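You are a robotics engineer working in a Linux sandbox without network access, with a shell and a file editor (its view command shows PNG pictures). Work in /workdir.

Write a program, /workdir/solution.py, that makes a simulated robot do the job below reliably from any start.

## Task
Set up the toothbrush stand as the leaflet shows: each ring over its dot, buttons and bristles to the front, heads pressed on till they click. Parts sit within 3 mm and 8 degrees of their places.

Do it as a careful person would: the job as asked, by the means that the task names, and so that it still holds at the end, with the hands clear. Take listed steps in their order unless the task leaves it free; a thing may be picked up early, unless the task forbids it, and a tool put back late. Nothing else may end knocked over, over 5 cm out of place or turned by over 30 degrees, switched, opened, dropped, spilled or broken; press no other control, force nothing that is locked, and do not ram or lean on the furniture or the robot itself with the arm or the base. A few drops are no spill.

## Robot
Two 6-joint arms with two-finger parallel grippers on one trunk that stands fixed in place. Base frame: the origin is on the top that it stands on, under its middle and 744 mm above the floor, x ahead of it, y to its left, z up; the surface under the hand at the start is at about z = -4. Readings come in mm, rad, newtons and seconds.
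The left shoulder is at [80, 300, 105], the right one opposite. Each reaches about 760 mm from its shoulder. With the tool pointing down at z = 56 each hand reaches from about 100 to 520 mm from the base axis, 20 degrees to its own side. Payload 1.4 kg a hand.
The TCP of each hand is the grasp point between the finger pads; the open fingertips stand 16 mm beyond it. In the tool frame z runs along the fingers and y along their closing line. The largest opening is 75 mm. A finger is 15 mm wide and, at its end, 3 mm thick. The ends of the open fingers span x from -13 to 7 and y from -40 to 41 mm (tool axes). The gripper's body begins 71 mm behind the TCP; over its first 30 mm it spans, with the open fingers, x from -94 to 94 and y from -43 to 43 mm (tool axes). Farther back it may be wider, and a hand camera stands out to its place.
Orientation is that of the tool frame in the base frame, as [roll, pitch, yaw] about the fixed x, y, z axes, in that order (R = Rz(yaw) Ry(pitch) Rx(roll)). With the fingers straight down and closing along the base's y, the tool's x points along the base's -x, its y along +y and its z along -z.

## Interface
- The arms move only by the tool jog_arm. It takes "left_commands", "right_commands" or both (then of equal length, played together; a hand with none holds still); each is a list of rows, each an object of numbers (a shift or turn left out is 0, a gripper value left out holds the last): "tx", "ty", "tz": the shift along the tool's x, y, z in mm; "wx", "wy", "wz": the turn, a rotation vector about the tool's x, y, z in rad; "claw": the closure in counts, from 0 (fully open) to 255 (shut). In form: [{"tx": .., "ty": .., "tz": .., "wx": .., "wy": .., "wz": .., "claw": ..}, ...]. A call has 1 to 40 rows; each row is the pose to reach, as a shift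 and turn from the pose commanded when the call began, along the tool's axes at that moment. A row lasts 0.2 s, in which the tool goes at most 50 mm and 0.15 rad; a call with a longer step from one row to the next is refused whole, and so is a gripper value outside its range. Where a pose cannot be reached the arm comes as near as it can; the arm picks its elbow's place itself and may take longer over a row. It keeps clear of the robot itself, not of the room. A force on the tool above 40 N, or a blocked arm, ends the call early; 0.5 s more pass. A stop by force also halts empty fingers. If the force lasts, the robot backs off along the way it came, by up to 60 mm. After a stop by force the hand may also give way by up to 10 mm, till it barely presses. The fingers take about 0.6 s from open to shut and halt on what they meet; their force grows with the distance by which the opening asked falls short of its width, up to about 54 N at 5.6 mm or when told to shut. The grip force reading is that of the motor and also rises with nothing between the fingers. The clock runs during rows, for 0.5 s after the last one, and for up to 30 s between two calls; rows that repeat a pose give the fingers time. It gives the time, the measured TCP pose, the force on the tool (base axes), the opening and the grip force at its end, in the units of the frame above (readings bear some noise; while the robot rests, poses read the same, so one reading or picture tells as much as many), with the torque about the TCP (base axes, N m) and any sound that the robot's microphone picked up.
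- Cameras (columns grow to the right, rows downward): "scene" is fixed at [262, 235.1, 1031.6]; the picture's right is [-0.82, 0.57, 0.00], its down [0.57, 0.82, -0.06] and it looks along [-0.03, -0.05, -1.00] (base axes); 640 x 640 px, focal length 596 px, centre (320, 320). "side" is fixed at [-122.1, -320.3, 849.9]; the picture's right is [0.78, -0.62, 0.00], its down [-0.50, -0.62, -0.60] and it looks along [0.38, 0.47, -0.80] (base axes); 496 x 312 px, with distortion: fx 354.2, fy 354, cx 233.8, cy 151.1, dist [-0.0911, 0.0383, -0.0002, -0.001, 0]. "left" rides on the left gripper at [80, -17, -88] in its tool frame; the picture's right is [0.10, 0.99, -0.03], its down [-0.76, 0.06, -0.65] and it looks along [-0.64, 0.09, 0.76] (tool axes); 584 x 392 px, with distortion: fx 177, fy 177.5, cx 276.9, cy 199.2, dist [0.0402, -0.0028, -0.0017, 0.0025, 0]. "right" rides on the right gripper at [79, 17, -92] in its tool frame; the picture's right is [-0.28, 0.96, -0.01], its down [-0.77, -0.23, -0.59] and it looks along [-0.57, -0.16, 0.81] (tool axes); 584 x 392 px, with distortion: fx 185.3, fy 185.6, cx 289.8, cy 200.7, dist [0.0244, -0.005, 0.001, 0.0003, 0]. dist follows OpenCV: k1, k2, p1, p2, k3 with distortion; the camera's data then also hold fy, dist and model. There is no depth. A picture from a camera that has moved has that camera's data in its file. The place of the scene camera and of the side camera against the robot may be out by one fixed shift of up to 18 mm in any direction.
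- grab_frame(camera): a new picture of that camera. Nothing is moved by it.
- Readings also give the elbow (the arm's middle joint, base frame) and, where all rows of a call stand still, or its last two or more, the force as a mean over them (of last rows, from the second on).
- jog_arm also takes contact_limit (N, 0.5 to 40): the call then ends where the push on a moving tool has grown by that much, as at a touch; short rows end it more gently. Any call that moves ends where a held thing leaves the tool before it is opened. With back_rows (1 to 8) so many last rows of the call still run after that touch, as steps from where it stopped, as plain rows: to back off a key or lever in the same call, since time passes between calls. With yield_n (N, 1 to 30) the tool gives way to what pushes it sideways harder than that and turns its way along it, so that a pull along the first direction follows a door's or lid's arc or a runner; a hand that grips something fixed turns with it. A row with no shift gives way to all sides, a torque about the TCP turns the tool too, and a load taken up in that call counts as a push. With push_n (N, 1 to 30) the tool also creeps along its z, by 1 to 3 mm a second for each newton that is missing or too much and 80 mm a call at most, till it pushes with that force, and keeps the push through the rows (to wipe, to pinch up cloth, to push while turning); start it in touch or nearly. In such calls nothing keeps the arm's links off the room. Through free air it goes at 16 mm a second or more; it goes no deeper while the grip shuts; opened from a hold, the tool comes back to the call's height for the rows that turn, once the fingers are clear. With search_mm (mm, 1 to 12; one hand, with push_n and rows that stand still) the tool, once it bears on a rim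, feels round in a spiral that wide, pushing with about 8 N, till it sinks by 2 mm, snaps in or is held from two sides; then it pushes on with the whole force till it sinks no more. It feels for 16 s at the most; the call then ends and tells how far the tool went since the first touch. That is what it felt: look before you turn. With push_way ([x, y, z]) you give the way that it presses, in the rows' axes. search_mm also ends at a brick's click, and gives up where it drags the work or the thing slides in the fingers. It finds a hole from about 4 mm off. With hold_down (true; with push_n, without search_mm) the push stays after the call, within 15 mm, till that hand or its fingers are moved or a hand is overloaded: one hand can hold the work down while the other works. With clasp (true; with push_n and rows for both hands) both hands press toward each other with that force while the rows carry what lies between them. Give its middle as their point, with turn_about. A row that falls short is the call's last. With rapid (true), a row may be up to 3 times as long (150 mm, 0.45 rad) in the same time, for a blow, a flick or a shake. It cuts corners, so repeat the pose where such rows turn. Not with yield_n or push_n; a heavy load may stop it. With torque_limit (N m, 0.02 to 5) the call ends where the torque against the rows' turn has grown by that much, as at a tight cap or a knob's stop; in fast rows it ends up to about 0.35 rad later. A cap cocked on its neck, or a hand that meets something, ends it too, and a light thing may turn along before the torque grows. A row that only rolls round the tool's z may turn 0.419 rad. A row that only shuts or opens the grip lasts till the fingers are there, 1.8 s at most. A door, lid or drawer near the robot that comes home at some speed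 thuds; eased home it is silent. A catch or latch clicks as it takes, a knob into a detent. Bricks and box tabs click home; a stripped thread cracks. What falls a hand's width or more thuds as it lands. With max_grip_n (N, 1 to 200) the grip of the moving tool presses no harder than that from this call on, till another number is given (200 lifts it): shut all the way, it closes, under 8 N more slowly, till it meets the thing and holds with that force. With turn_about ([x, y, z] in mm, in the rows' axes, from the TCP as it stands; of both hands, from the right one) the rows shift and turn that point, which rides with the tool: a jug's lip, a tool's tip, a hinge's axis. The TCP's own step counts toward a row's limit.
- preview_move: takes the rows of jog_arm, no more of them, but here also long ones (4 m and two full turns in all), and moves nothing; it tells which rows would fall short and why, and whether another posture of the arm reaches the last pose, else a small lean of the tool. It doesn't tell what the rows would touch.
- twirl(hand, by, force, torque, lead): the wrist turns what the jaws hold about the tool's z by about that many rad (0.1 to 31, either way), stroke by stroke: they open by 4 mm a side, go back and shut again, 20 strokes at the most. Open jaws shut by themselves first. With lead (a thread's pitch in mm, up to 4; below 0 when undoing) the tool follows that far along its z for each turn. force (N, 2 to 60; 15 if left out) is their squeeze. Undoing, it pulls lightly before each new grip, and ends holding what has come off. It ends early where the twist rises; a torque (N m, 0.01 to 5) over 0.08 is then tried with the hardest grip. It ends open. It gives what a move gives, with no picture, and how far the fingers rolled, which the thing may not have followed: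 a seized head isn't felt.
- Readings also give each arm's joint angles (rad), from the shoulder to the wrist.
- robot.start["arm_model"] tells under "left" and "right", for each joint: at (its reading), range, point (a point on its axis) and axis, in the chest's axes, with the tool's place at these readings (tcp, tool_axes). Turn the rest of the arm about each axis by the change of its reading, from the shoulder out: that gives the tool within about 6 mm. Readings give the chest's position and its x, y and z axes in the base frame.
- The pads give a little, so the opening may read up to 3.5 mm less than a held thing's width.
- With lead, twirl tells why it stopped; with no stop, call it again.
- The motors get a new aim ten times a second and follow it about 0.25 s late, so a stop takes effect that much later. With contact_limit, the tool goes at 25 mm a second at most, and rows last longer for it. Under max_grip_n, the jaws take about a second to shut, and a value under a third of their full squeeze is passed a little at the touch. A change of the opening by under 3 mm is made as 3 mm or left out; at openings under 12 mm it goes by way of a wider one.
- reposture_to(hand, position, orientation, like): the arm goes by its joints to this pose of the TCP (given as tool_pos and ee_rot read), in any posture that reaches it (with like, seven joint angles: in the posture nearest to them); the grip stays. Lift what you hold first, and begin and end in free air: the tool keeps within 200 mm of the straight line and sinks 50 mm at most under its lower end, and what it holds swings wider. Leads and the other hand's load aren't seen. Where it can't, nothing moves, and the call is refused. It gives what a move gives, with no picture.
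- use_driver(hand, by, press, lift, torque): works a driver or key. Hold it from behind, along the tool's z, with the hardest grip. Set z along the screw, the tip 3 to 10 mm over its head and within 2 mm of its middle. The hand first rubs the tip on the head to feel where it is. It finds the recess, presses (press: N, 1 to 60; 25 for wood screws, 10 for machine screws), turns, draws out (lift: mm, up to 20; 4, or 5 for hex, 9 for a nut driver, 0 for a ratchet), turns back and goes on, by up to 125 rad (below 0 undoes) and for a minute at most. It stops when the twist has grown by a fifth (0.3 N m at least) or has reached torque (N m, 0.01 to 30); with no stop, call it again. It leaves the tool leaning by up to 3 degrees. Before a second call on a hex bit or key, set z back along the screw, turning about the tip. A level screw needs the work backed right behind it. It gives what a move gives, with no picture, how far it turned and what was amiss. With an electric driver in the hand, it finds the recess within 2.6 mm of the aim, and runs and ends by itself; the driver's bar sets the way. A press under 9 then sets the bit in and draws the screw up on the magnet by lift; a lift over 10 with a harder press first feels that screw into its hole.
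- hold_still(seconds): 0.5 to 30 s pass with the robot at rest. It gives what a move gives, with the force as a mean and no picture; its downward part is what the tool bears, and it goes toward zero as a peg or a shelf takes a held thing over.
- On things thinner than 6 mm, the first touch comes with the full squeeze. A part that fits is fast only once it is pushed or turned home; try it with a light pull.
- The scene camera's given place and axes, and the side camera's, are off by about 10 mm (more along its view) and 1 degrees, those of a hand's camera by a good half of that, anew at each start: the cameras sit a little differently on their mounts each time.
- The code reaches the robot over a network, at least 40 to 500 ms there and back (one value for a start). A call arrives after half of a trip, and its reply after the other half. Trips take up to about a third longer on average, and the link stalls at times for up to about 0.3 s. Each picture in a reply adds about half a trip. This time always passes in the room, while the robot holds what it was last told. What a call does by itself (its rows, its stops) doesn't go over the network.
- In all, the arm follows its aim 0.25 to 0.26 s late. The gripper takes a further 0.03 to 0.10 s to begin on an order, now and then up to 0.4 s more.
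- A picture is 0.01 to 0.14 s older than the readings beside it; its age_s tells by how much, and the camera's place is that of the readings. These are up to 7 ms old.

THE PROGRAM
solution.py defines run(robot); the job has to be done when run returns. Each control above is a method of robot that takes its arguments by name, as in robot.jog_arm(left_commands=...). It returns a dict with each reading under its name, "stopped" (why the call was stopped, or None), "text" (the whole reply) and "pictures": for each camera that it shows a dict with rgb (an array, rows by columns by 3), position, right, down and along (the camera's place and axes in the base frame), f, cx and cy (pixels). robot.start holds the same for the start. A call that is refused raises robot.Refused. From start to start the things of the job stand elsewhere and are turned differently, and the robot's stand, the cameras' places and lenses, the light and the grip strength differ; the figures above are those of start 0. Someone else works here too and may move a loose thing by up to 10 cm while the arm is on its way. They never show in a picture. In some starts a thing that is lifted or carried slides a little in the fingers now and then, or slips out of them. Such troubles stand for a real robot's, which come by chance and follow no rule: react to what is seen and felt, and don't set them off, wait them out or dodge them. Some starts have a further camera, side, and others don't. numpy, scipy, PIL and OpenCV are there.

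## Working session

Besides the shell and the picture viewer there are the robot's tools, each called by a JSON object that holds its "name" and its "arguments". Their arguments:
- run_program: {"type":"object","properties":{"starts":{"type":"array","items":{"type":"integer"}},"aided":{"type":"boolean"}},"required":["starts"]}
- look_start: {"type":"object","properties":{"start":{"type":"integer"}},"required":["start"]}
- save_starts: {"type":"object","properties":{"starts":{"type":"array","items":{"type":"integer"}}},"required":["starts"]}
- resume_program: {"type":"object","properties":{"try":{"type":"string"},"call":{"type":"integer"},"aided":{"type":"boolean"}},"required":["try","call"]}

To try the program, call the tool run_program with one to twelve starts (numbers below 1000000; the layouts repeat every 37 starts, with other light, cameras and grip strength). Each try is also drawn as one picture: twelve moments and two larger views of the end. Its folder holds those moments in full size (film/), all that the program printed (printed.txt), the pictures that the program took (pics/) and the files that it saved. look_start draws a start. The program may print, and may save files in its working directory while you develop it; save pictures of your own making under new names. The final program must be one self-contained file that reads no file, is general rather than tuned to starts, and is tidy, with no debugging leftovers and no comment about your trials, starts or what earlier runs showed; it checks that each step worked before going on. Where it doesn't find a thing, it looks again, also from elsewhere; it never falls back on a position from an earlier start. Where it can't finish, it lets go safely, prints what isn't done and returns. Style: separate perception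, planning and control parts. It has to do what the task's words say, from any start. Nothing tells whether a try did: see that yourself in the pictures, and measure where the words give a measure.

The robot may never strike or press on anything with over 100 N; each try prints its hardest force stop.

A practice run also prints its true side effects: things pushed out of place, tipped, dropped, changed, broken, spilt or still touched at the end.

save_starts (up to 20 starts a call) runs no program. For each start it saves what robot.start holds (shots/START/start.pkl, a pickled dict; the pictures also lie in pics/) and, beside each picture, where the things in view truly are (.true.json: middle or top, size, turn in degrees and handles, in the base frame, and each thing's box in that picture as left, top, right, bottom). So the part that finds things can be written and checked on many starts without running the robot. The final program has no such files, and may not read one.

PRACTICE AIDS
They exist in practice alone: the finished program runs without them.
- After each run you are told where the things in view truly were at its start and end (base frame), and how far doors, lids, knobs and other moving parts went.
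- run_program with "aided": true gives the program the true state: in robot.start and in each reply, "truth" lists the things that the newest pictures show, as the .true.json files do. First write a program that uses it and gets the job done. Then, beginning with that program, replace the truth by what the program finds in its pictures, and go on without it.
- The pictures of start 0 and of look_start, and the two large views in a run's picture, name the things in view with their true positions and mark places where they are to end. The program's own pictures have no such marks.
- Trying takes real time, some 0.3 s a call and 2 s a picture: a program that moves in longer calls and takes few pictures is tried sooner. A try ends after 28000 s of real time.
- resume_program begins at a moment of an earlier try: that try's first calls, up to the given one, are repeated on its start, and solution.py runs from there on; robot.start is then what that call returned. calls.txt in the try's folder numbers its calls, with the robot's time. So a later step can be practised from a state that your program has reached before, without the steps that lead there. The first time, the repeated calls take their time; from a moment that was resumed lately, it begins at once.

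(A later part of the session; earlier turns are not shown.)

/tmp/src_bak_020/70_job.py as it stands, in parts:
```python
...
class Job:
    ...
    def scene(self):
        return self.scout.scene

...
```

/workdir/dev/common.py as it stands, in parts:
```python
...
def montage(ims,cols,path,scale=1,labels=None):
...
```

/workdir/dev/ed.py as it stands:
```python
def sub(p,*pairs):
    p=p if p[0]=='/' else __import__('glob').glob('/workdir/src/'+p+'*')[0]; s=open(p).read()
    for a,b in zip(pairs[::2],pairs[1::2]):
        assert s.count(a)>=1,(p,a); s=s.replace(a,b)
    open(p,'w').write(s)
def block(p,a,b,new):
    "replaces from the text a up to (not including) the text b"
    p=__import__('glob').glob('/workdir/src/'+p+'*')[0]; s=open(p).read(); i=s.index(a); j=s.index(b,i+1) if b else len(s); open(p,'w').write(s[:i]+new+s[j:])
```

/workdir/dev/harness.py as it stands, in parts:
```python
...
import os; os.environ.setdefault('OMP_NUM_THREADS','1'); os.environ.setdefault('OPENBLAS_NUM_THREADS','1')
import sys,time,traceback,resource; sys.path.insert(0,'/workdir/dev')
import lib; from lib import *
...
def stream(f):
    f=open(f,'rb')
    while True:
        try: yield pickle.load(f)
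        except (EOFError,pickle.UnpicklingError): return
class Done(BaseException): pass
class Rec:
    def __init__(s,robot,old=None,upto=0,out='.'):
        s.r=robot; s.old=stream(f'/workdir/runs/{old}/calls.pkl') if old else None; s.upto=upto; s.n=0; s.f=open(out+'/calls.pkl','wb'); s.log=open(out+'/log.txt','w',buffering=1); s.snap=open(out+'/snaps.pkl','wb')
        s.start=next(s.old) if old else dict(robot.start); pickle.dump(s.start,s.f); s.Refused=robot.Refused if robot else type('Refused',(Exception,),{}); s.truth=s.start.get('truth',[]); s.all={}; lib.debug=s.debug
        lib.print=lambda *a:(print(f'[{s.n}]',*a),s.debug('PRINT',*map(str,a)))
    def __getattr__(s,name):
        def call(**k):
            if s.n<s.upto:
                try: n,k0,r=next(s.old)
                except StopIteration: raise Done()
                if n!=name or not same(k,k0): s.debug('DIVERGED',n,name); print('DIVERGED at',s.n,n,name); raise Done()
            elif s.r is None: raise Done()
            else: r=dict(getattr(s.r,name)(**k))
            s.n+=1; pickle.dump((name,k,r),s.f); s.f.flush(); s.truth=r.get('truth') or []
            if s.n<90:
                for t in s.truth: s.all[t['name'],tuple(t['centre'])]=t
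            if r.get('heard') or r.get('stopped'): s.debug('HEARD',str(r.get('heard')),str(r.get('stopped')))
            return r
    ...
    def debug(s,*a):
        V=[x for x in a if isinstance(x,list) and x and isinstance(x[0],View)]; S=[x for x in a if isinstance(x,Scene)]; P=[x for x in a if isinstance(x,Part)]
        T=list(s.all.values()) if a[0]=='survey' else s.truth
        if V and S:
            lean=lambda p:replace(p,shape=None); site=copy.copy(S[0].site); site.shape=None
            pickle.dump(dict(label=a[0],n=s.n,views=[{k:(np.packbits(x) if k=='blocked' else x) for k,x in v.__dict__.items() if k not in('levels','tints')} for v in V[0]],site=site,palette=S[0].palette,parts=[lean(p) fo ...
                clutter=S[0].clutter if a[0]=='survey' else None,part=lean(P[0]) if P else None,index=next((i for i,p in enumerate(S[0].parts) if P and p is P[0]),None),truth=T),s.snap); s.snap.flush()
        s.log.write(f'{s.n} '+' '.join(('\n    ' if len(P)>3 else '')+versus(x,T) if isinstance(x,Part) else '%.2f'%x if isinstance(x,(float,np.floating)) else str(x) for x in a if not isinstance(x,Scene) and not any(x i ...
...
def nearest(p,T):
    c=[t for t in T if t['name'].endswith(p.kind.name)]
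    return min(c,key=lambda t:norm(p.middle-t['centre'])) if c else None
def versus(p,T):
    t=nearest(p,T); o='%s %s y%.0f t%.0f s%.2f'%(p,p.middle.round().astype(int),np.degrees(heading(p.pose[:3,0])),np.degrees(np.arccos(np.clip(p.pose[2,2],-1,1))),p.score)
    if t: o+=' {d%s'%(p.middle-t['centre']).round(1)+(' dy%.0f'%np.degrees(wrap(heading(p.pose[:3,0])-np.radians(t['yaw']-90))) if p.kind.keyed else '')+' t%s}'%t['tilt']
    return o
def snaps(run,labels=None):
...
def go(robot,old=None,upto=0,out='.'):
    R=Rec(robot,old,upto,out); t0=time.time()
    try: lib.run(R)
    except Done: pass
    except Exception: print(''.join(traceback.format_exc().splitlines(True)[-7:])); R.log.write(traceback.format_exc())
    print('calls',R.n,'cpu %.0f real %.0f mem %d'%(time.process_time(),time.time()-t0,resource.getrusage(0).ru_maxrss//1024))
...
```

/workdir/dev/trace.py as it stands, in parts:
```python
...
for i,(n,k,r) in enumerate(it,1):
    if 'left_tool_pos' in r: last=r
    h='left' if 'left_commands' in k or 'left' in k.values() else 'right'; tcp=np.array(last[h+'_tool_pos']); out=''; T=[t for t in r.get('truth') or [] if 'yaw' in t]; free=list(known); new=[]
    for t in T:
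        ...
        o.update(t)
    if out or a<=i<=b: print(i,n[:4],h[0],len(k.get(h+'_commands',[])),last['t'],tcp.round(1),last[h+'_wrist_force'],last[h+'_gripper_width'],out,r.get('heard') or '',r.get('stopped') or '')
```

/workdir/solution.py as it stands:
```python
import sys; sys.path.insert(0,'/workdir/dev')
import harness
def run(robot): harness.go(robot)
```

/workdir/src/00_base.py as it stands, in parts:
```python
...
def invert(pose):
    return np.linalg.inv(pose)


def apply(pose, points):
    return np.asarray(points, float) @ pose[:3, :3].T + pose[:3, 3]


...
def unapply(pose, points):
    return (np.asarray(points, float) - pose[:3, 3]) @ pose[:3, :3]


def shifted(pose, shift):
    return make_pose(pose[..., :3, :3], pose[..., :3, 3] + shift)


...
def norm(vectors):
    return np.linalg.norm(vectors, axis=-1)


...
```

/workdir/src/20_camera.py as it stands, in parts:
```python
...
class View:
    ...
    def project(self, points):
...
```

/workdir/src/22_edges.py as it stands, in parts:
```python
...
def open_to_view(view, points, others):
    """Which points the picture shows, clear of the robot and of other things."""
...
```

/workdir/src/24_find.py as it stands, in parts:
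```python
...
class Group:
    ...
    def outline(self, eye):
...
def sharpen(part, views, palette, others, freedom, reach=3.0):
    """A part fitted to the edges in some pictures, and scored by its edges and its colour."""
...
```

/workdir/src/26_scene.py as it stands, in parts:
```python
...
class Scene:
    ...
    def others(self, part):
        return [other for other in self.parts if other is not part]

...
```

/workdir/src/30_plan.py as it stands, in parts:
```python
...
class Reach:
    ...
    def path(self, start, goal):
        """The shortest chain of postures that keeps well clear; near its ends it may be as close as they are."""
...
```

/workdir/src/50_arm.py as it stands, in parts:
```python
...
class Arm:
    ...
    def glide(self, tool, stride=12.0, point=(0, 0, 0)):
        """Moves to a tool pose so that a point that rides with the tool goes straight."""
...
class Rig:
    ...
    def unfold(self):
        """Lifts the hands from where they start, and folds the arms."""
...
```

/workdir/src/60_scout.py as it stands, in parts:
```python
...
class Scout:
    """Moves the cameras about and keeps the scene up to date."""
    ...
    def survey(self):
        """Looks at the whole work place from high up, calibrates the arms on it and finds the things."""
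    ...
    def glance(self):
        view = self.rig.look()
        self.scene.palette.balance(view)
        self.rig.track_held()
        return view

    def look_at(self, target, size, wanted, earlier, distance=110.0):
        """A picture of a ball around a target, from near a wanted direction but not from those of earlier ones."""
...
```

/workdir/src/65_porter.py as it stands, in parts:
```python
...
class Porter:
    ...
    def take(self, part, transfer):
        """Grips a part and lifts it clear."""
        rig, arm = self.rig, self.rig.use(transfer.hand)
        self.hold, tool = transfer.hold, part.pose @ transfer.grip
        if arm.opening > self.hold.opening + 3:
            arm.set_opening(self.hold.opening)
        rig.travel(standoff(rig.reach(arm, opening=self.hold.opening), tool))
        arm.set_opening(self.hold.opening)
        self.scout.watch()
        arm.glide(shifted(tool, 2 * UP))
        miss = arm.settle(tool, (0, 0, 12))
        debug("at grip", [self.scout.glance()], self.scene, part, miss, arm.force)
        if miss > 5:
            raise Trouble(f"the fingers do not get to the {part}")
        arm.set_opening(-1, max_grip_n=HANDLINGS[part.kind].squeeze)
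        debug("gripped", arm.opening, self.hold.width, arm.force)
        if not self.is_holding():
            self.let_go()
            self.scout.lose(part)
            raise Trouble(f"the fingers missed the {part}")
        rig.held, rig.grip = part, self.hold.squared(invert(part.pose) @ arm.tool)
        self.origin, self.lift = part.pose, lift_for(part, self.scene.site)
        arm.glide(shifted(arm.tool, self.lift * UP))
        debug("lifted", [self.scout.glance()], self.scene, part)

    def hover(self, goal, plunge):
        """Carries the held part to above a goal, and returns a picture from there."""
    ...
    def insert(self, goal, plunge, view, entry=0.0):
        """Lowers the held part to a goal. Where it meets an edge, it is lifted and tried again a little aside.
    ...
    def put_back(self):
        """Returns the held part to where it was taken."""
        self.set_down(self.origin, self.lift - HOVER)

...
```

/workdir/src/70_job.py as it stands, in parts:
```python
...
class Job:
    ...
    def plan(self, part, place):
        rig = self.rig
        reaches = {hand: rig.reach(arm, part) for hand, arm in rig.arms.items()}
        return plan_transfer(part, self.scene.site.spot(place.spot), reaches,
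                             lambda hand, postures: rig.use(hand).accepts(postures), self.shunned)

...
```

```bash
cd /workdir/dev && python3 - <<'E'
from ed import *
sub('/workdir/dev/harness.py','elif s.r is None: raise Done()','elif s.r is None or s.n>LIMIT or os.path.exists("/tmp/stop"): raise Done()','class Done(','LIMIT=1000\nclass Done(',
"lib.print=lambda *a:(print(f'[{s.n}]',*a),s.debug('PRINT',*map(str,a)))","s.said=0\n        def say(*a):\n            s.said+=1; s.debug('PRINT',*map(str,a))\n            if s.said<7 or a[0][0] in 'NT': print(f'[{s.n}]',str(a[0])[:130])\n        lib.print=say")
E
cat > exp1.py <<'E'
import sys; sys.path.insert(0,'/workdir/dev')
from harness import *
import harness
def job(robot):
    rig=Rig(robot); sc=Scout(rig); rig.unfold(); sc.survey(); J=Job(rig,sc); P=J.porter; H=[p for p in J.scene.parts if p.kind is HANDLE]; pl=J.places[0]
    for k in range(21):
        p=H[k%3]; h,sq=[(76,200),(76,25),(92,200)][(k//3+k)%3 if k>11 else k%2]
        sc.look_at(apply(p.pose,95*UP),55,UP,[]); t=nearest(p,robot.truth)
        if t['tilt']>5: continue
        p.pose=shifted(p.pose,t['centre']-p.middle+[0,0,.7])
        HANDLINGS[HANDLE]=replace(HANDLINGS[HANDLE],holds=((h,6),),squeeze=sq)
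        x=J.plan(p,pl)
        if x is None: print('noplan',h); continue
        P.take(p,x); arm=rig.arm; o=f'{robot.n} h{h} f{sq} lean{np.degrees(np.arctan2(x.grip[2,0],-x.grip[2,2])):.0f} {arm.opening-x.hold.width:.1f}'
        for j in range(2):
            arm.glide(shifted(arm.tool,(40,0)[j]*UP+[0,(0,-60)[j],0]),5); sc.glance(); t=nearest(p,robot.truth); d=p.middle-t['centre']; o+=f" | {d[2]:.0f} t{t['tilt']}"
        print(o)
        if norm(d)>4: rig.grip=invert(shifted(p.pose,-d))@arm.tool
        try: P.put_back()
        except Trouble as e: print(e); return
def run(robot):
    lib.run=job; harness.go(robot)
E
cp exp1.py ../solution.py
```

```text
(no output)
```

{"name": "run_program", "arguments": {"starts": [4,2], "aided": true}}

```text
start 4: the program ran to its end; ended at 513 s after 249 calls; force stops 0; side effects: none; picture: runs/022_start4/film.png
truly, at the start (base frame, mm): toothbrush handle middle [269.0, 348.0, 79.0], turned -47.0 degrees; pink ring middle [311.0, 244.0, 12.0], turned 162.0 degrees; brush cover middle [-6.0, -128.0, 12.0], turned 7.0 degrees; toothbrush handle middle [338.0, 337.0, 79.0], turned -31.0 degrees; teal ring middle [266.0, 244.0, 12.0], turned 25.0 degrees; brush cover middle [118.0, -29.0, 12.0], turned -53.0 degrees; toothbrush handle middle [406.0, 326.0, 79.0], turned 91.0 degrees; yellow ring middle [416.0, 235.0, 12.0], turned -95.0 degrees; brush cover middle [337.0, -186.0, 21.0], turned -1.0 degrees; mint rinsing cup middle [369.0, -6.0, 44.0], turned 26.0 degrees; mint rinsing cup middle [435.0, -179.0, 44.0], turned -173.0 degrees; brush head middle [179.0, -204.0, 42.0], turned -66.0 degrees; brush head middle [262.0, -225.0, 42.0], turned -54.0 degrees; brush head middle [316.0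, -220.0, 42.0], turned -44.0 degrees; toothbrush work board middle [420.0, 29.0, 10.0], turned -99.0 degrees; toothbrush stand middle [265.0, 53.0, 26.0], turned -99.0 degrees
truly, at the end (base frame, mm): toothbrush handle middle [270.0, 347.0, 79.0], turned -48.0 degrees; pink ring middle [312.0, 244.0, 12.0], turned 162.0 degrees; brush cover middle [-6.0, -128.0, 12.0], turned 7.0 degrees; toothbrush handle middle [337.0, 336.0, 79.0], turned -31.0 degrees; teal ring middle [266.0, 244.0, 12.0], turned 25.0 degrees; brush cover middle [118.0, -29.0, 12.0], turned -53.0 degrees; toothbrush handle middle [407.0, 326.0, 79.0], turned 92.0 degrees; yellow ring middle [416.0, 235.0, 12.0], turned -95.0 degrees; brush cover middle [337.0, -186.0, 21.0], turned -1.0 degrees; mint rinsing cup middle [369.0, -6.0, 44.0], turned 26.0 degrees; mint rinsing cup middle [435.0, -179.0, 44.0], turned -173.0 degrees; brush head middle [179.0, -204.0, 42.0], turned -66.0 degrees; brush head middle [262.0, -225.0, 42.0], turned -54.0 degrees; brush head middle [317.0, -220.0, 42.0], turned -44.0 degrees; blue pyjama shorts middle [213.0, -494.0, 32.0], its own corners (two of the hem, then the upper outer ends) [[195.0, -540.0, 1.0], [313.0, -553.0, 1.0], [343.0, -447.0, 4.0], [200.0, -398.0, 3.0]], the middle of its top edge [292.0, -485.0, 1.0], 19% lying open; pink coupling middle [438.0, 522.0, 17.0], turned -58.0 degrees
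90 h76 f200 lean-24 -3.1 | 0 t2 | 0 t2
119 h76 f25 lean-24 -3.4 | 0 t0 | 1 t1
146 h76 f200 lean-36 -3.5 | 1 t1 | 1 t2
171 h76 f25 lean-24 -2.9 | 0 t2 | 0 t1
195 h76 f200 lean-24 -3.6 | 0 t0 | 0 t1
223 h76 f25 lean-36 -3.2 | 0 t1 | 0 t1
    ~~~~~~^^^^^
  File "/workdir/src/65_porter.py", line 28, in take
    self.scout.watch()
    ~~~~~~~~~~~~~~~~^^
  File "/workdir/src/60_scout.py", line 155, in watch
    raise Trouble(f"the {self.suspects[0]} seems to have been moved")
lib.Trouble: the white handle seems to have been moved

calls 249 cpu 46 real 482 mem 419

start 2: the program ran to its end; ended at 216 s after 89 calls; force stops 0; side effects: teeth handle is still touched; picture: runs/022_start2/film.png
truly, at the start (base frame, mm): toothbrush handle middle [315.0, 372.0, 73.0], turned -168.0 degrees; pink ring middle [341.0, 267.0, 4.0], turned -19.0 degrees; brush cover middle [138.0, -93.0, 5.0], turned -30.0 degrees; toothbrush handle middle [386.0, 359.0, 73.0], turned -128.0 degrees; teal ring middle [290.0, 309.0, 4.0], turned 9.0 degrees; brush cover middle [328.0, -155.0, 13.0], turned -136.0 degrees; toothbrush handle middle [456.0, 346.0, 73.0], turned 137.0 degrees; yellow ring middle [456.0, 255.0, 4.0], turned 163.0 degrees; brush cover middle [369.0, -123.0, 13.0], turned 20.0 degrees; mint rinsing cup middle [498.0, 136.0, 37.0], turned -112.0 degrees; mint rinsing cup middle [431.0, -50.0, 37.0], turned 59.0 degrees; brush head middle [210.0, -201.0, 35.0], turned -146.0 degrees; brush head middle [286.0, -207.0, 35.0], turned -127.0 degrees; brush head middle [354.0, -256.0, 35.0], turned -107.0 degrees; blue pyjama shorts middle [245.0, -479.0, 24.0], its own corners (two of the hem, then the upper outer ends) [[226.0, -524.0, -8.0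], [344.0, -540.0, -7.0], [377.0, -435.0, -4.0], [234.0, -383.0, -6.0]], the middle of its top edge [324.0, -472.0, -7.0], 19% lying open; toothbrush stand middle [304.0, 68.0, 19.0], turned -100.0 degrees
truly, at the end (base frame, mm): toothbrush handle middle [315.0, 372.0, 73.0], turned -168.0 degrees; pink ring middle [341.0, 267.0, 4.0], turned -19.0 degrees; brush cover middle [138.0, -93.0, 5.0], turned -30.0 degrees; toothbrush handle middle [386.0, 359.0, 73.0], turned -128.0 degrees; teal ring middle [290.0, 309.0, 4.0], turned 9.0 degrees; brush cover middle [328.0, -155.0, 13.0], turned -136.0 degrees; toothbrush handle middle [453.0, 346.0, 137.0], turned 137.0 degrees; yellow ring middle [456.0, 255.0, 4.0], turned 163.0 degrees; brush cover middle [369.0, -123.0, 13.0], turned 20.0 degrees; mint rinsing cup middle [498.0, 136.0, 37.0], turned -112.0 degrees; mint rinsing cup middle [431.0, -50.0, 37.0], turned 59.0 degrees; brush head middle [210.0, -201.0, 35.0], turned -146.0 degrees; brush head middle [286.0, -207.0, 35.0], turned -127.0 degrees; brush head middle [354.0, -256.0, 35.0], turned -107.0 degrees; orange coupling middle [410.0, 534.0, 8.0], turned -110.0 degrees; inlet block middle [579.0, 541.0, 39.0], turned -100.0 degrees
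         ~~~~~~~^^^
  File "solution.py", line 16, in job
    arm.glide(shifted(arm.tool,(40,0)[j]*UP+[0,(0,-60)[j],0]),5); sc.glance(); t=nearest(p,robot.truth); d=p.middle-t['centre']; o+=f" | {d[2]:.0f} t{t['tilt']}"
    ~~~~~~~~~^^^^^^^^^^^^^^^^^^^^^^^^^^^^^^^^^^^^^^^^^^^^^^^^^^^
  File "/workdir/src/50_arm.py", line 151, in glide
    raise Trouble(f"a straight move is out of the {self.hand} arm's reach")
lib.Trouble: a straight move is out of the left arm's reach

calls 89 cpu 37 real 183 mem 419
```

```bash
cd /workdir/dev && python3 - <<'E'
from ed import *
sub('/workdir/dev/exp1.py',"arm.glide(shifted(arm.tool,(40,0)[j]*UP+[0,(0,-60)[j],0]),5); sc.glance();","(P.hover(x.goal,22) if j else sc.glance());","    for k in range(21):","    sc.watch=lambda:0\n    for k in range(24):","[(76,200),(76,25),(92,200)][(k//3+k)%3 if k>11 else k%2]","[(76,200),(76,25),(92,200)][2 if k>15 else k%2]")
E
cp exp1.py ../solution.py; tail -5 ../runs/022_start4/log.txt | head -1; python3 - <<'E'
from harness import *
for l,n,V,S,p,T in snaps('022_start4',('watch',)):
    v=V[0]
    for q in S.parts:
        if q.kind is HANDLE and n>200:
            s=sharpen(q,[v],S.palette,S.others(q),2*np.eye(6,3)); print(n,versus(q,T),'%.2f'%s.score,np.round(s.dbg,2))
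montage([v.rgb[::-1,::-1]],1,'a.png',1.3)
E
```

```text
    self.scout.watch()
216 white handle [406 325  80] y17 t0 s0.77 {d[-0.6 -0.9  0.9] dy15 t0} 0.64 [0.5  0.86]
216 white handle [337 336  80] y-120 t0 s0.73 {d[-0.1 -0.1  0.6] dy1 t0} 0.63 [0.48 0.87]
216 white handle [270 348  80] y-138 t0 s0.70 {d[0.  0.  0.7] dy-0 t0} 0.58 [0.4  0.88]
249 white handle [407 326  80] y17 t0 s0.77 {d[0.  0.  0.7] dy15 t0} 0.62 [0.52 0.81]
249 white handle [337 336  80] y-120 t0 s0.73 {d[-0.1 -0.1  0.6] dy1 t0} 0.41 [0.23 0.78]
249 white handle [272 348  80] y-138 t0 s0.70 {d[1.9 0.5 0.6] dy0 t0} 0.20 [0.12 0.49]
```

View /workdir/pics/a.png

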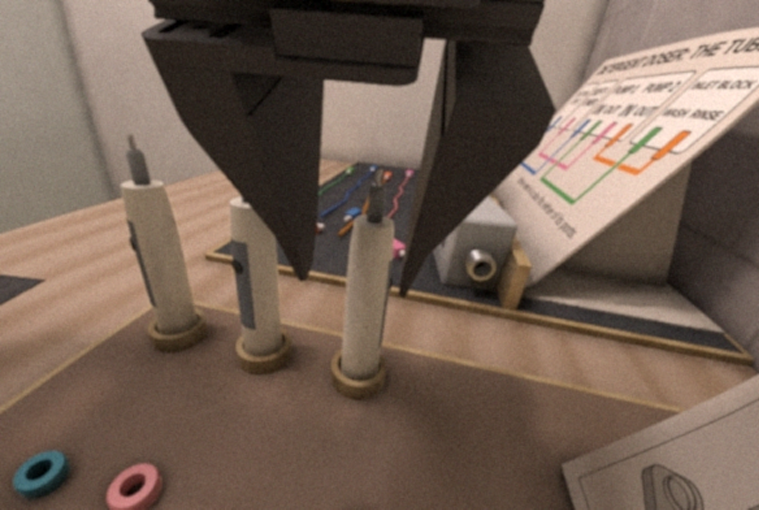

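{"name": "run_program", "arguments": {"starts": [4,2], "aided": true}}

```text
start 4: the program ran to its end; ended at 697 s after 304 calls; force stops 0; side effects: teeth handle is still touched; picture: runs/023_start4/film.png
truly, at the start (base frame, mm): toothbrush handle middle [269.0, 348.0, 79.0], turned -47.0 degrees; pink ring middle [311.0, 244.0, 12.0], turned 162.0 degrees; brush cover middle [-6.0, -128.0, 12.0], turned 7.0 degrees; toothbrush handle middle [338.0, 337.0, 79.0], turned -31.0 degrees; teal ring middle [266.0, 244.0, 12.0], turned 25.0 degrees; brush cover middle [118.0, -29.0, 12.0], turned -53.0 degrees; toothbrush handle middle [406.0, 326.0, 79.0], turned 91.0 degrees; yellow ring middle [416.0, 235.0, 12.0], turned -95.0 degrees; brush cover middle [337.0, -186.0, 21.0], turned -1.0 degrees; mint rinsing cup middle [369.0, -6.0, 44.0], turned 26.0 degrees; mint rinsing cup middle [435.0, -179.0, 44.0], turned -173.0 degrees; brush head middle [179.0, -204.0, 42.0], turned -66.0 degrees; brush head middle [262.0, -225.0, 42.0], turned -54.0 degrees; brush head middle [316.0, -220.0, 42.0], turned -44.0 degrees; toothbrush work board middle [420.0, 29.0, 10.0], turned -99.0 degrees; toothbrush stand middle [265.0, 53.0, 26.0], turned -99.0 degrees
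truly, at the end (base frame, mm): toothbrush handle middle [279.0, 54.0, 90.0], turned -130.0 degrees; pink ring middle [311.0, 244.0, 12.0], turned 162.0 degrees; brush cover middle [-6.0, -128.0, 12.0], turned 7.0 degrees; toothbrush handle middle [337.0, 337.0, 79.0], turned -35.0 degrees; teal ring middle [266.0, 244.0, 12.0], turned 25.0 degrees; brush cover middle [118.0, -29.0, 12.0], turned -53.0 degrees; toothbrush handle middle [407.0, 326.0, 79.0], turned 92.0 degrees; yellow ring middle [416.0, 235.0, 12.0], turned -95.0 degrees; brush cover middle [337.0, -186.0, 21.0], turned -1.0 degrees; mint rinsing cup middle [369.0, -6.0, 44.0], turned 26.0 degrees; mint rinsing cup middle [435.0, -179.0, 44.0], turned -173.0 degrees; brush head middle [179.0, -204.0, 42.0], turned -66.0 degrees; brush head middle [262.0, -225.0, 42.0], turned -54.0 degrees; brush head middle [317.0, -220.0, 42.0], turned -44.0 degrees; toothbrush stand middle [265.0, 53.0, 26.0], turned -99.0 degrees; toothbrush work board middle [420.0, 29.0, 10.0], turned -99.0 degrees
90 h76 f200 lean-24 -2.9 | 1 t0 | 1 t0
127 h76 f25 lean-24 -3.4 | 1 t1 | 1 t1
151 h76 f200 lean-36 -3.5 | 0 t0 | 1 t1
179 h76 f25 lean-24 -2.7 | 0 t0 | 1 t1
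206 h76 f200 lean-24 -3.6 | 0 t1 | 0 t0
229 h76 f25 lean-36 -3.4 | 0 t0 | 1 t1
254 h76 f200 lean-24 -3.2 | 0 t1 | 1 t1
278 h76 f25 lean-24 -3.6 | -0 t1 | 0 t1
         ~~~~~~~^^^
  File "solution.py", line 17, in job
    (P.hover(x.goal,22) if j else sc.glance()); t=nearest(p,robot.truth); d=p.middle-t['centre']; o+=f" | {d[2]:.0f} t{t['tilt']}"
     ~~~~~~~^^^^^^^^^^^
  File "/workdir/src/65_porter.py", line 53, in hover
    raise Trouble(f"the {rig.held} has slipped")
lib.Trouble: the white handle has slipped

calls 304 cpu 55 real 729 mem 417

start 2: the program ran to its end; ended at 761 s after 294 calls; force stops 0; side effects: none; picture: runs/023_start2/film.png
truly, at the start (base frame, mm): toothbrush handle middle [315.0, 372.0, 73.0], turned -168.0 degrees; pink ring middle [341.0, 267.0, 4.0], turned -19.0 degrees; brush cover middle [138.0, -93.0, 5.0], turned -30.0 degrees; toothbrush handle middle [386.0, 359.0, 73.0], turned -128.0 degrees; teal ring middle [290.0, 309.0, 4.0], turned 9.0 degrees; brush cover middle [328.0, -155.0, 13.0], turned -136.0 degrees; toothbrush handle middle [456.0, 346.0, 73.0], turned 137.0 degrees; yellow ring middle [456.0, 255.0, 4.0], turned 163.0 degrees; brush cover middle [369.0, -123.0, 13.0], turned 20.0 degrees; mint rinsing cup middle [498.0, 136.0, 37.0], turned -112.0 degrees; mint rinsing cup middle [431.0, -50.0, 37.0], turned 59.0 degrees; brush head middle [210.0, -201.0, 35.0], turned -146.0 degrees; brush head middle [286.0, -207.0, 35.0], turned -127.0 degrees; brush head middle [354.0, -256.0, 35.0], turned -107.0 degrees; blue pyjama shorts middle [245.0, -479.0, 24.0], its own corners (two of the hem, then the upper outer ends) [[226.0, -524.0, -8.0], [344.0, -540.0, -7.0], [377.0, -435.0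, -4.0], [234.0, -383.0, -6.0]], the middle of its top edge [324.0, -472.0, -7.0], 19% lying open; toothbrush stand middle [304.0, 68.0, 19.0], turned -100.0 degrees
truly, at the end (base frame, mm): toothbrush handle middle [315.0, 372.0, 73.0], turned -168.0 degrees; pink ring middle [341.0, 267.0, 4.0], turned -19.0 degrees; brush cover middle [138.0, -93.0, 5.0], turned -30.0 degrees; toothbrush handle middle [355.0, 50.0, 30.0], turned -69.0 degrees; teal ring middle [290.0, 309.0, 4.0], turned 9.0 degrees; brush cover middle [328.0, -155.0, 13.0], turned -136.0 degrees; toothbrush handle middle [457.0, 346.0, 73.0], turned 137.0 degrees; yellow ring middle [456.0, 255.0, 4.0], turned 163.0 degrees; brush cover middle [369.0, -123.0, 13.0], turned 20.0 degrees; mint rinsing cup middle [498.0, 136.0, 37.0], turned -112.0 degrees; mint rinsing cup middle [431.0, -50.0, 37.0], turned 59.0 degrees; brush head middle [210.0, -201.0, 35.0], turned -146.0 degrees; brush head middle [286.0, -207.0, 35.0], turned -127.0 degrees; brush head middle [354.0, -256.0, 35.0], turned -107.0 degrees; toothbrush stand middle [304.0, 68.0, 19.0], turned -100.0 degrees; toothbrush work board middle [464.0, 39.0, 2.0], turned -100.0 degrees
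84 h76 f200 lean-30 -1.8 | -0 t1 | 1 t1
110 h76 f25 lean-36 -1.8 | 0 t1 | -1 t0
136 h76 f200 lean-30 -2.9 | -0 t1 | -0 t1
161 h76 f25 lean-30 -1.8 | 0 t1 | 2 t1
185 h76 f200 lean-36 -2.0 | -0 t0 | 0 t1
210 h76 f25 lean-30 -2.9 | 0 t1 | 0 t1
235 h76 f200 lean-30 -2.0 | 0 t1 | 2 t1
263 h76 f25 lean-36 -1.6 | 0 t0 | -1 t0
    ~~~~~~~~~~^^^^^^^^^^^^^^^^^^^^^^^^^^^^^^^^^^^^^^^^^^^^^^^^^^^^^^^^^^^^^^^^^^^^^^^^^^^^^^^^^
  File "/workdir/src/50_arm.py", line 129, in follow
    self.play(rows + [command] * 3)
    ~~~~~~~~~^^^^^^^^^^^^^^^^^^^^^^
  File "/workdir/src/50_arm.py", line 107, in play
    raise Trouble(f"the {self.hand} arm was stopped: {reasons[0]}")
lib.Trouble: the left arm was stopped: stopped in row 21 (left hand): the held thing left the tool; the commanded pose is now the measured one

calls 294 cpu 56 real 757 mem 415
```

```bash
cd /workdir/dev && python3 trace.py 023_start4 300 304 | tail -5 | cut -c1-200; python3 trace.py 023_start2 290 294 | tail -5 | cut -c1-200; cat > t54.py <<'E'
from harness import *
# carry time and way before each event
for run in sys.argv[1:]:
    it=stream(f'../runs/{run}/calls.pkl'); last=next(it); held=None; T=D=0; o=''
    for n,(name,k,r) in enumerate(it,1):
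        if 'left_tool_pos' not in r: continue
        h='left' if 'left_commands' in k or 'left' in k.values() else 'right'
        if held: T+=r['t']-last['t']; D+=norm(np.subtract(r[held+'_tool_pos'],last[held+'_tool_pos']))
        if 'max_grip_n' in k: held=h; w=r[h+'_gripper_width']; o+=f' {n}:'; t0=r['t']
        elif name=='jog_arm' and 'claw' in k[h+'_commands'][0]: held=None
        elif held and abs(r[held+'_gripper_width']-w)>.55: o+=f"[{w}->{r[held+'_gripper_width']} t{r['t']:.0f} +{r['t']-t0:.0f} T{T:.0f} D{D:.0f}]"; w=r[held+'_gripper_width']; held=held if w>1 else None
        last=r
        if n>1000: break
    print(run,o,'total',round(T),round(D))
E
python3 t54.py 018_start2 021_start2 023_start2 018_start4 021_start4 022_start4 023_start4 018_start9 021_start9 018_start1 018_start5 021_start20
```

```text
300 jog_ l 7 690.1 [266.1 350.7 107.9] [0.7, 0.6, -1.9] 21.7  | handle [269 348  81]->[269 347 103] y-48->-48 t1 | handle [337 336  81]->[337 337  79] y-35->-35 t0 | handle [407 326  80]->[407 326  79
301 grab l 0 690.1 [266.1 350.7 107.9] [0.7, 0.6, -1.9] 21.7  | handle [269 347 103]->[268 347 103] y-48->-48 t1  
302 grab l 0 690.1 [266.1 350.7 107.9] [0.7, 0.6, -1.9] 21.7   
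303 jog_ l 24 696.7 [275.9   0.5 142.1] [1.4, 0.9, 0.6] 7.3  | handle [268 347 103]->[279  54  90] y-48->-130 t50  
304 grab l 0 696.7 [275.9   0.5 142.1] [1.4, 0.9, 0.6] 7.3   
290 jog_ l 7 753.2 [382.9 358.6  99.5] [-1.3, -1.0, -2.8] 23.1  | handle [315 372  75]->[315 372  73] y-168->-168 t0 | handle [385 358  73]->[385 360  98] y-127->-127 t1  
291 grab l 0 753.2 [382.9 358.6  99.5] [-1.3, -1.0, -2.8] 23.1   
292 grab l 0 753.2 [382.9 358.6  99.5] [-1.3, -1.0, -2.8] 23.1   
293 jog_ l 23 759.7 [303.8  16.6 133.1] [-1.0, 2.1, -0.4] 0.0  | handle [385 360  98]->[355  49  30] y-127->-71 t113  stopped in row 21 (left hand): the held thing left the tool; the commanded pose is
294 repo l 0 760.9 [318.9  32.  133. ] [0.2, 0.1, -0.6] 0.0  | handle [355  49  30]->[355  50  30] y-71->-69 t113  
018_start2  89: 121: 151: 183: 211: 240: 254: 270: 313: 341: 394:[22.2->0.0 t897 +6 T248 D2798] 412: 440: total 304 3483
021_start2  85: 118:[23.3->22.2 t302 +17 T49 D767][22.2->21.3 t308 +23 T54 D787] 400: 427: 607: 674: 712: 753: 808:[21.6->0.0 t2303 +7 T548 D3835] 835: 875: 923: 963: total 663 5005
023_start2  82: 108: 134: 159: 183: 208: 233: 261: 289:[23.1->0.0 t760 +9 T308 D6565] total 308 6565
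018_start4  87: 115: 150: 180:[19.0->0.0 t400 +6 T74 D1371] 201: total 107 1716
021_start4  88:[20.4->19.7 t202 +2 T2 D24] 441: 919: total 1287 4022
022_start4  88: 117: 144: 169: 193: 221: total 176 1393
023_start4  88: 125: 149: 177: 204: 227: 252: 276: 299:[21.7->7.3 t697 +9 T284 D6577] total 284 6577
018_start9  89: 119: 149: 178: 209: 237: 270: 318: total 216 3206
021_start9  89: 118:[22.0->20.1 t284 +11 T35 D753][20.1->0.0 t445 +173 T196 D1158] 276: 428: 465: 502: 548: 589: 620:[47.4->46.8 t1660 +56 T410 D4175] total 428 4237
018_start1  88: 122: 153: 176: 206: total 104 1560
018_start5  84: 115: 140: 163: 189: 214: 245: 272: 306: 369: total 222 3035
021_start20  94: 127: 153: 189: 214: 242: 273: 301: 330: 374: 414: 455: 486: 515: 546: 575: total 388 5181
```

```bash
cd /workdir/dev && awk '$1>286 && $1<400 || $1>440 && $1<606|| $1>630 && $1<672 || $1>811 && $1<835' ../runs/021_start2/log.txt | grep -v "examine\|watch\|  last" | cut -c1-110 | awk '/search/{printf "S%s ",$1; next}{print}'; python3 - <<'E'
from harness import *
ims=[];L=[]
for l,n,V,S,p,T in snaps('021_start2',('search',)):
    if n<300: 
        for v in V[-2:]: ims.append(v.rgb[::-1,::-1]); L.append(n)
montage(ims[:4],2,'a.png',1,L)
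E
```

```text
S290 S294 S298 S302 306    found white handle [572 101  14] y-36 t89 s0.11 {d[ 115.3 -245.3  -58.7] dy-83 t0}
311    found white handle [575 102  14] y-50 t91 s0.06 {d[ 117.9 -243.8  -59. ] dy-97 t0}
S316 320    found white handle [574 203  14] y-6 t89 s0.30 {d[ 116.9 -143.4  -58.6] dy-53 t0}
324    found white handle [574 202  15] y-10 t90 s0.26 {d[ 116.8 -143.9  -57.5] dy-57 t0}
328    found white handle [607 106  15] y-69 t90 s0.00 {d[ 150.5 -240.5  -58.2] dy-116 t0}
332    found white handle [609 106  14] y-68 t91 s0.00 {d[ 151.6 -239.7  -58.7] dy-115 t0}
S336 341    found white handle [600 104  15] y107 t91 s0.00 {d[ 142.9 -242.   -58.1] dy60 t0}
345    found white handle [601 105  14] y-116 t89 s0.07 {d[ 144.1 -241.5  -58.8] dy-163 t0}
S350 354    found white handle [594 104  14] y109 t90 s0.00 {d[ 137.4 -241.9  -58.6] dy62 t0}
358    found white handle [593 104  15] y-92 t92 s0.00 {d[ 135.8 -241.9  -58.2] dy-139 t0}
362    found white handle [614 116  15] y-80 t90 s0.12 {d[ 157.3 -230.3  -58. ] dy-127 t0}
366    found white handle [613 115  15] y-78 t90 s0.00 {d[ 156.3 -230.9  -57.9] dy-125 t0}
S370 374    found white handle [572 182  14] y-9 t91 s0.26 {d[ 115.2 -164.4  -58.9] dy-56 t0}
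378    found white handle [572 182  13] y-15 t88 s0.18 {d[ 115.  -163.8  -59.5] dy-62 t0}
382    found white handle [548  55  15] y-6 t89 s0.13 {d[243.4  41.7 -76. ] dy-177 t0}
387    found white handle [547  53  15] y-17 t89 s0.12 {d[242.2  39.7 -75.9] dy172 t0}
392    found white handle [457 347  74] y47 t0 s0.71 {d[-0.3  1.   0.6] dy0 t0}
392 plan white handle (middle) left 3.64 True
399 at grip white handle [456 347  74] y47 t0 s0.71 {d[-0.6  0.6  0.7] dy0 t0} 0.52 [-2.9 -0.4 -0.3]
S446 S450 454    found white handle [594 198  15] y110 t91 s0.00 {d[278.5 131.7 -76.1] dy-58 t0}
458    found white handle [594 198  14] y-54 t90 s0.00 {d[279.1 131.8 -76.6] dy138 t0}
463    found white handle [ 378 -545    6] y179 t89 s0.00 {d[  73.5 -558.1  -85. ] dy8 t0}
467    found white handle [ 379 -546    6] y-118 t89 s0.00 {d[  74.4 -558.5  -85.2] dy71 t0}
S473 477    found white handle [594 198  14] y131 t89 s0.00 {d[278.7 131.7 -76.5] dy-37 t0}
481    found white handle [595 198  15] y-56 t90 s0.00 {d[279.5 131.7 -76.5] dy136 t0}
485    found white handle [ 382 -509    6] y-164 t93 s0.00 {d[  76.7 -521.7  -85.1] dy25 t0}
489    found white handle [ 382 -509    6] y-166 t93 s0.00 {d[  76.9 -522.   -85.4] dy23 t0}
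S493 497    found white handle [ 382 -508    5] y-179 t92 s0.00 {d[  76.7 -520.6  -85.7] dy10 t0}
501    found white handle [ 383 -507    6] y-175 t92 s0.00 {d[  77.5 -519.7  -84.7] dy14 t0}
S506 S510 515    found white handle [ 120 -453    6] y17 t90 s0.07 {d[-185.  -466.   -85.2] dy-154 t0}
519    found white handle [ 120 -452    6] y-163 t91 s0.00 {d[-185.4 -464.8  -85.1] dy26 t0}
S523 S528 S532 S536 540    found white handle [573 183  14] y-14 t89 s0.28 {d[258.3 117.1 -77.1] dy178 t0}
545    found white handle [572 181  13] y-19 t88 s0.28 {d[257.2 115.4 -78.2] dy173 t0}
S549 S553 S558 563    found white handle [ 598 -450    6] y-33 t90 s0.00 {d[ 293.5 -462.6  -85. ] dy156 t0}
567    found white handle [ 599 -449    6] y-32 t89 s0.00 {d[ 293.7 -462.2  -84.7] dy157 t0}
S572 577    found white handle [ 599 -451    6] y-33 t89 s0.02 {d[ 293.6 -463.6  -84.7] dy156 t0}
581    found white handle [ 597 -451    6] y-30 t89 s0.00 {d[ 291.8 -464.2  -85.1] dy159 t0}
S585 S590 590 PRINT white handle (left): no camera can get a clear view
590 PRINT white handle (left): no camera can get a clear view
590 PRINT white handle (left): no camera can get a clear view
590 PRINT white handle (left): no camera can get a clear view
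594    found white handle [317  66  92] y168 t0 s0.50 {d[ 2.2 -0.4  0.8] dy0 t0}
594 verify white handle (middle) -0.54 -1.56
594 PRINT white handle (left): no camera can get a clear view
594 PRINT white handle (left): no camera can get a clear view
594 PRINT white handle (left): no camera can get a clear view
594 PRINT white handle (left): no camera can get a clear view
594 PRINT white handle (left): no camera can get a clear view
594 PRINT white handle (left): no camera can get a clear view
594 PRINT white handle (left): no camera can get a clear view
594 PRINT white handle (left): no camera can get a clear view
598    found yellow ring [456 255   6] y0 t0 s0.93 {d[0.4 0.3 2.4] t0}
598 plan yellow ring (right) left 2.65 True
634    found teal ring [289 308   6] y0 t0 s0.00 {d[11.1 17.3  2.3] t0}
634 PRINT teal ring (middle): the teal ring is not where it should be
S638 642    found teal ring [278 291   6] y0 t0 s0.85 {d[ 0.1 -0.1  2.1] t0}
642 plan teal ring (middle) left 2.42 True
645 PRINT teal ring (middle): the pink ring seems to have been moved
649    found pink ring [340 267   6] y0 t0 s0.02 {d[ 8.3 14.   1.9] t0}
653    found pink ring [341 267   6] y0 t0 s0.07 {d[ 8.6 13.8  1.9] t0}
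S657 661    found teal ring [278 291   6] y0 t0 s0.58 {d[-0.3 -0.   1.9] t0}
661 plan teal ring (middle) left 2.49 True
812 PRINT blue cover (middle): the left arm was stopped: stopped in row 10 (left hand): the held thing left th
S817 821    found blue cover [ 329 -155   14] y0 t0 s0.74 {d[ 1.2 -0.4  1. ] t0}
821 plan blue cover (middle) right 1.57 True
834 at grip blue cover [ 329 -155   14] y0 t0 s0.74 {d[ 0.8 -0.5  0.9] t0} 1.01 [-0.6 -0.7 -1.7]
```

View /workdir/pics/a.png

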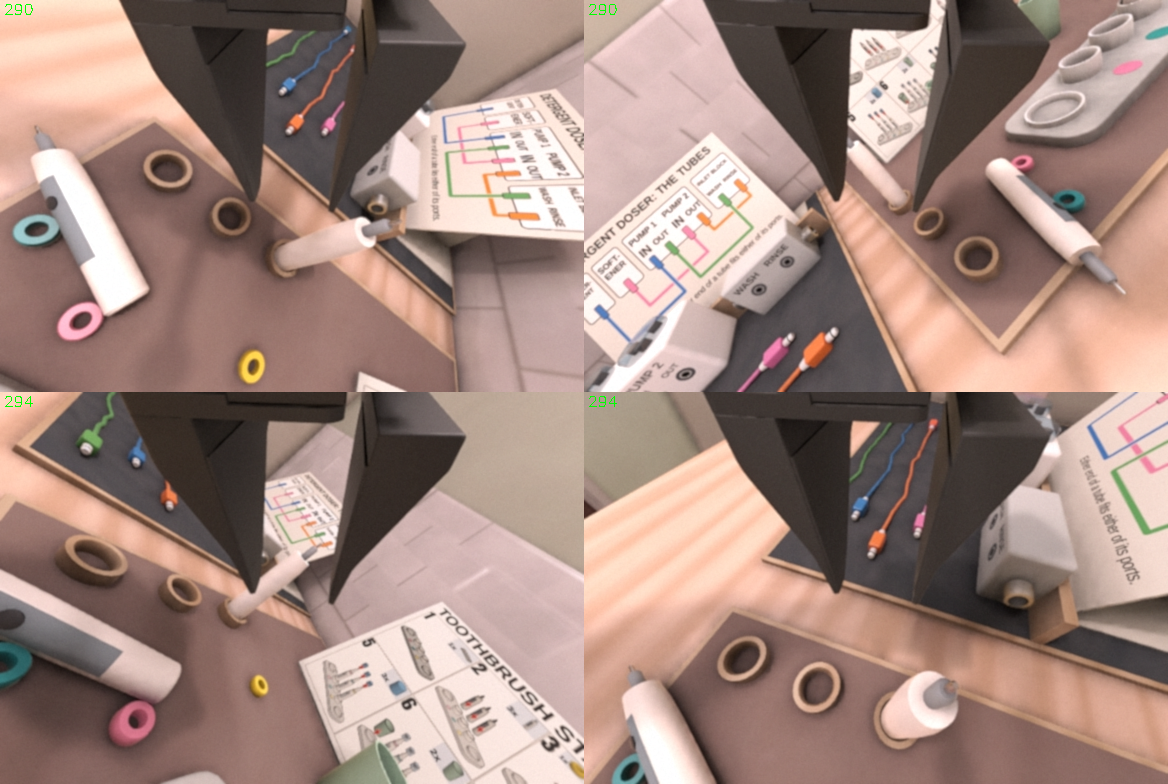

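```bash
cd /workdir/dev
python3 - <<'E'
from harness import *
ims=[];L=[]
for run,ns in (('021_start4',(92,446,1507)),('023_start4',(90,)),('021_start20',(246,334,459,550))):
    for l,n,V,S,p,T in snaps(run,('hover',)):
        if n in ns:
            v=V[0]; im=v.rgb.copy(); pts=apply(p.pose,p.shape.outline(unapply(p.pose,v.eye))[0]); pts=pts[open_to_view(v,pts,())]
            for u in v.project(pts).round().astype(int): im[u[1],u[0]]=(0,255,0)
            ims.append(im[::-1,::-1][:,150:-130]); L.append(f'{n}')
        if n>=max(ns): break
montage(ims,4,'a.png',1.1,L)
E
```

```text
(no output)
```

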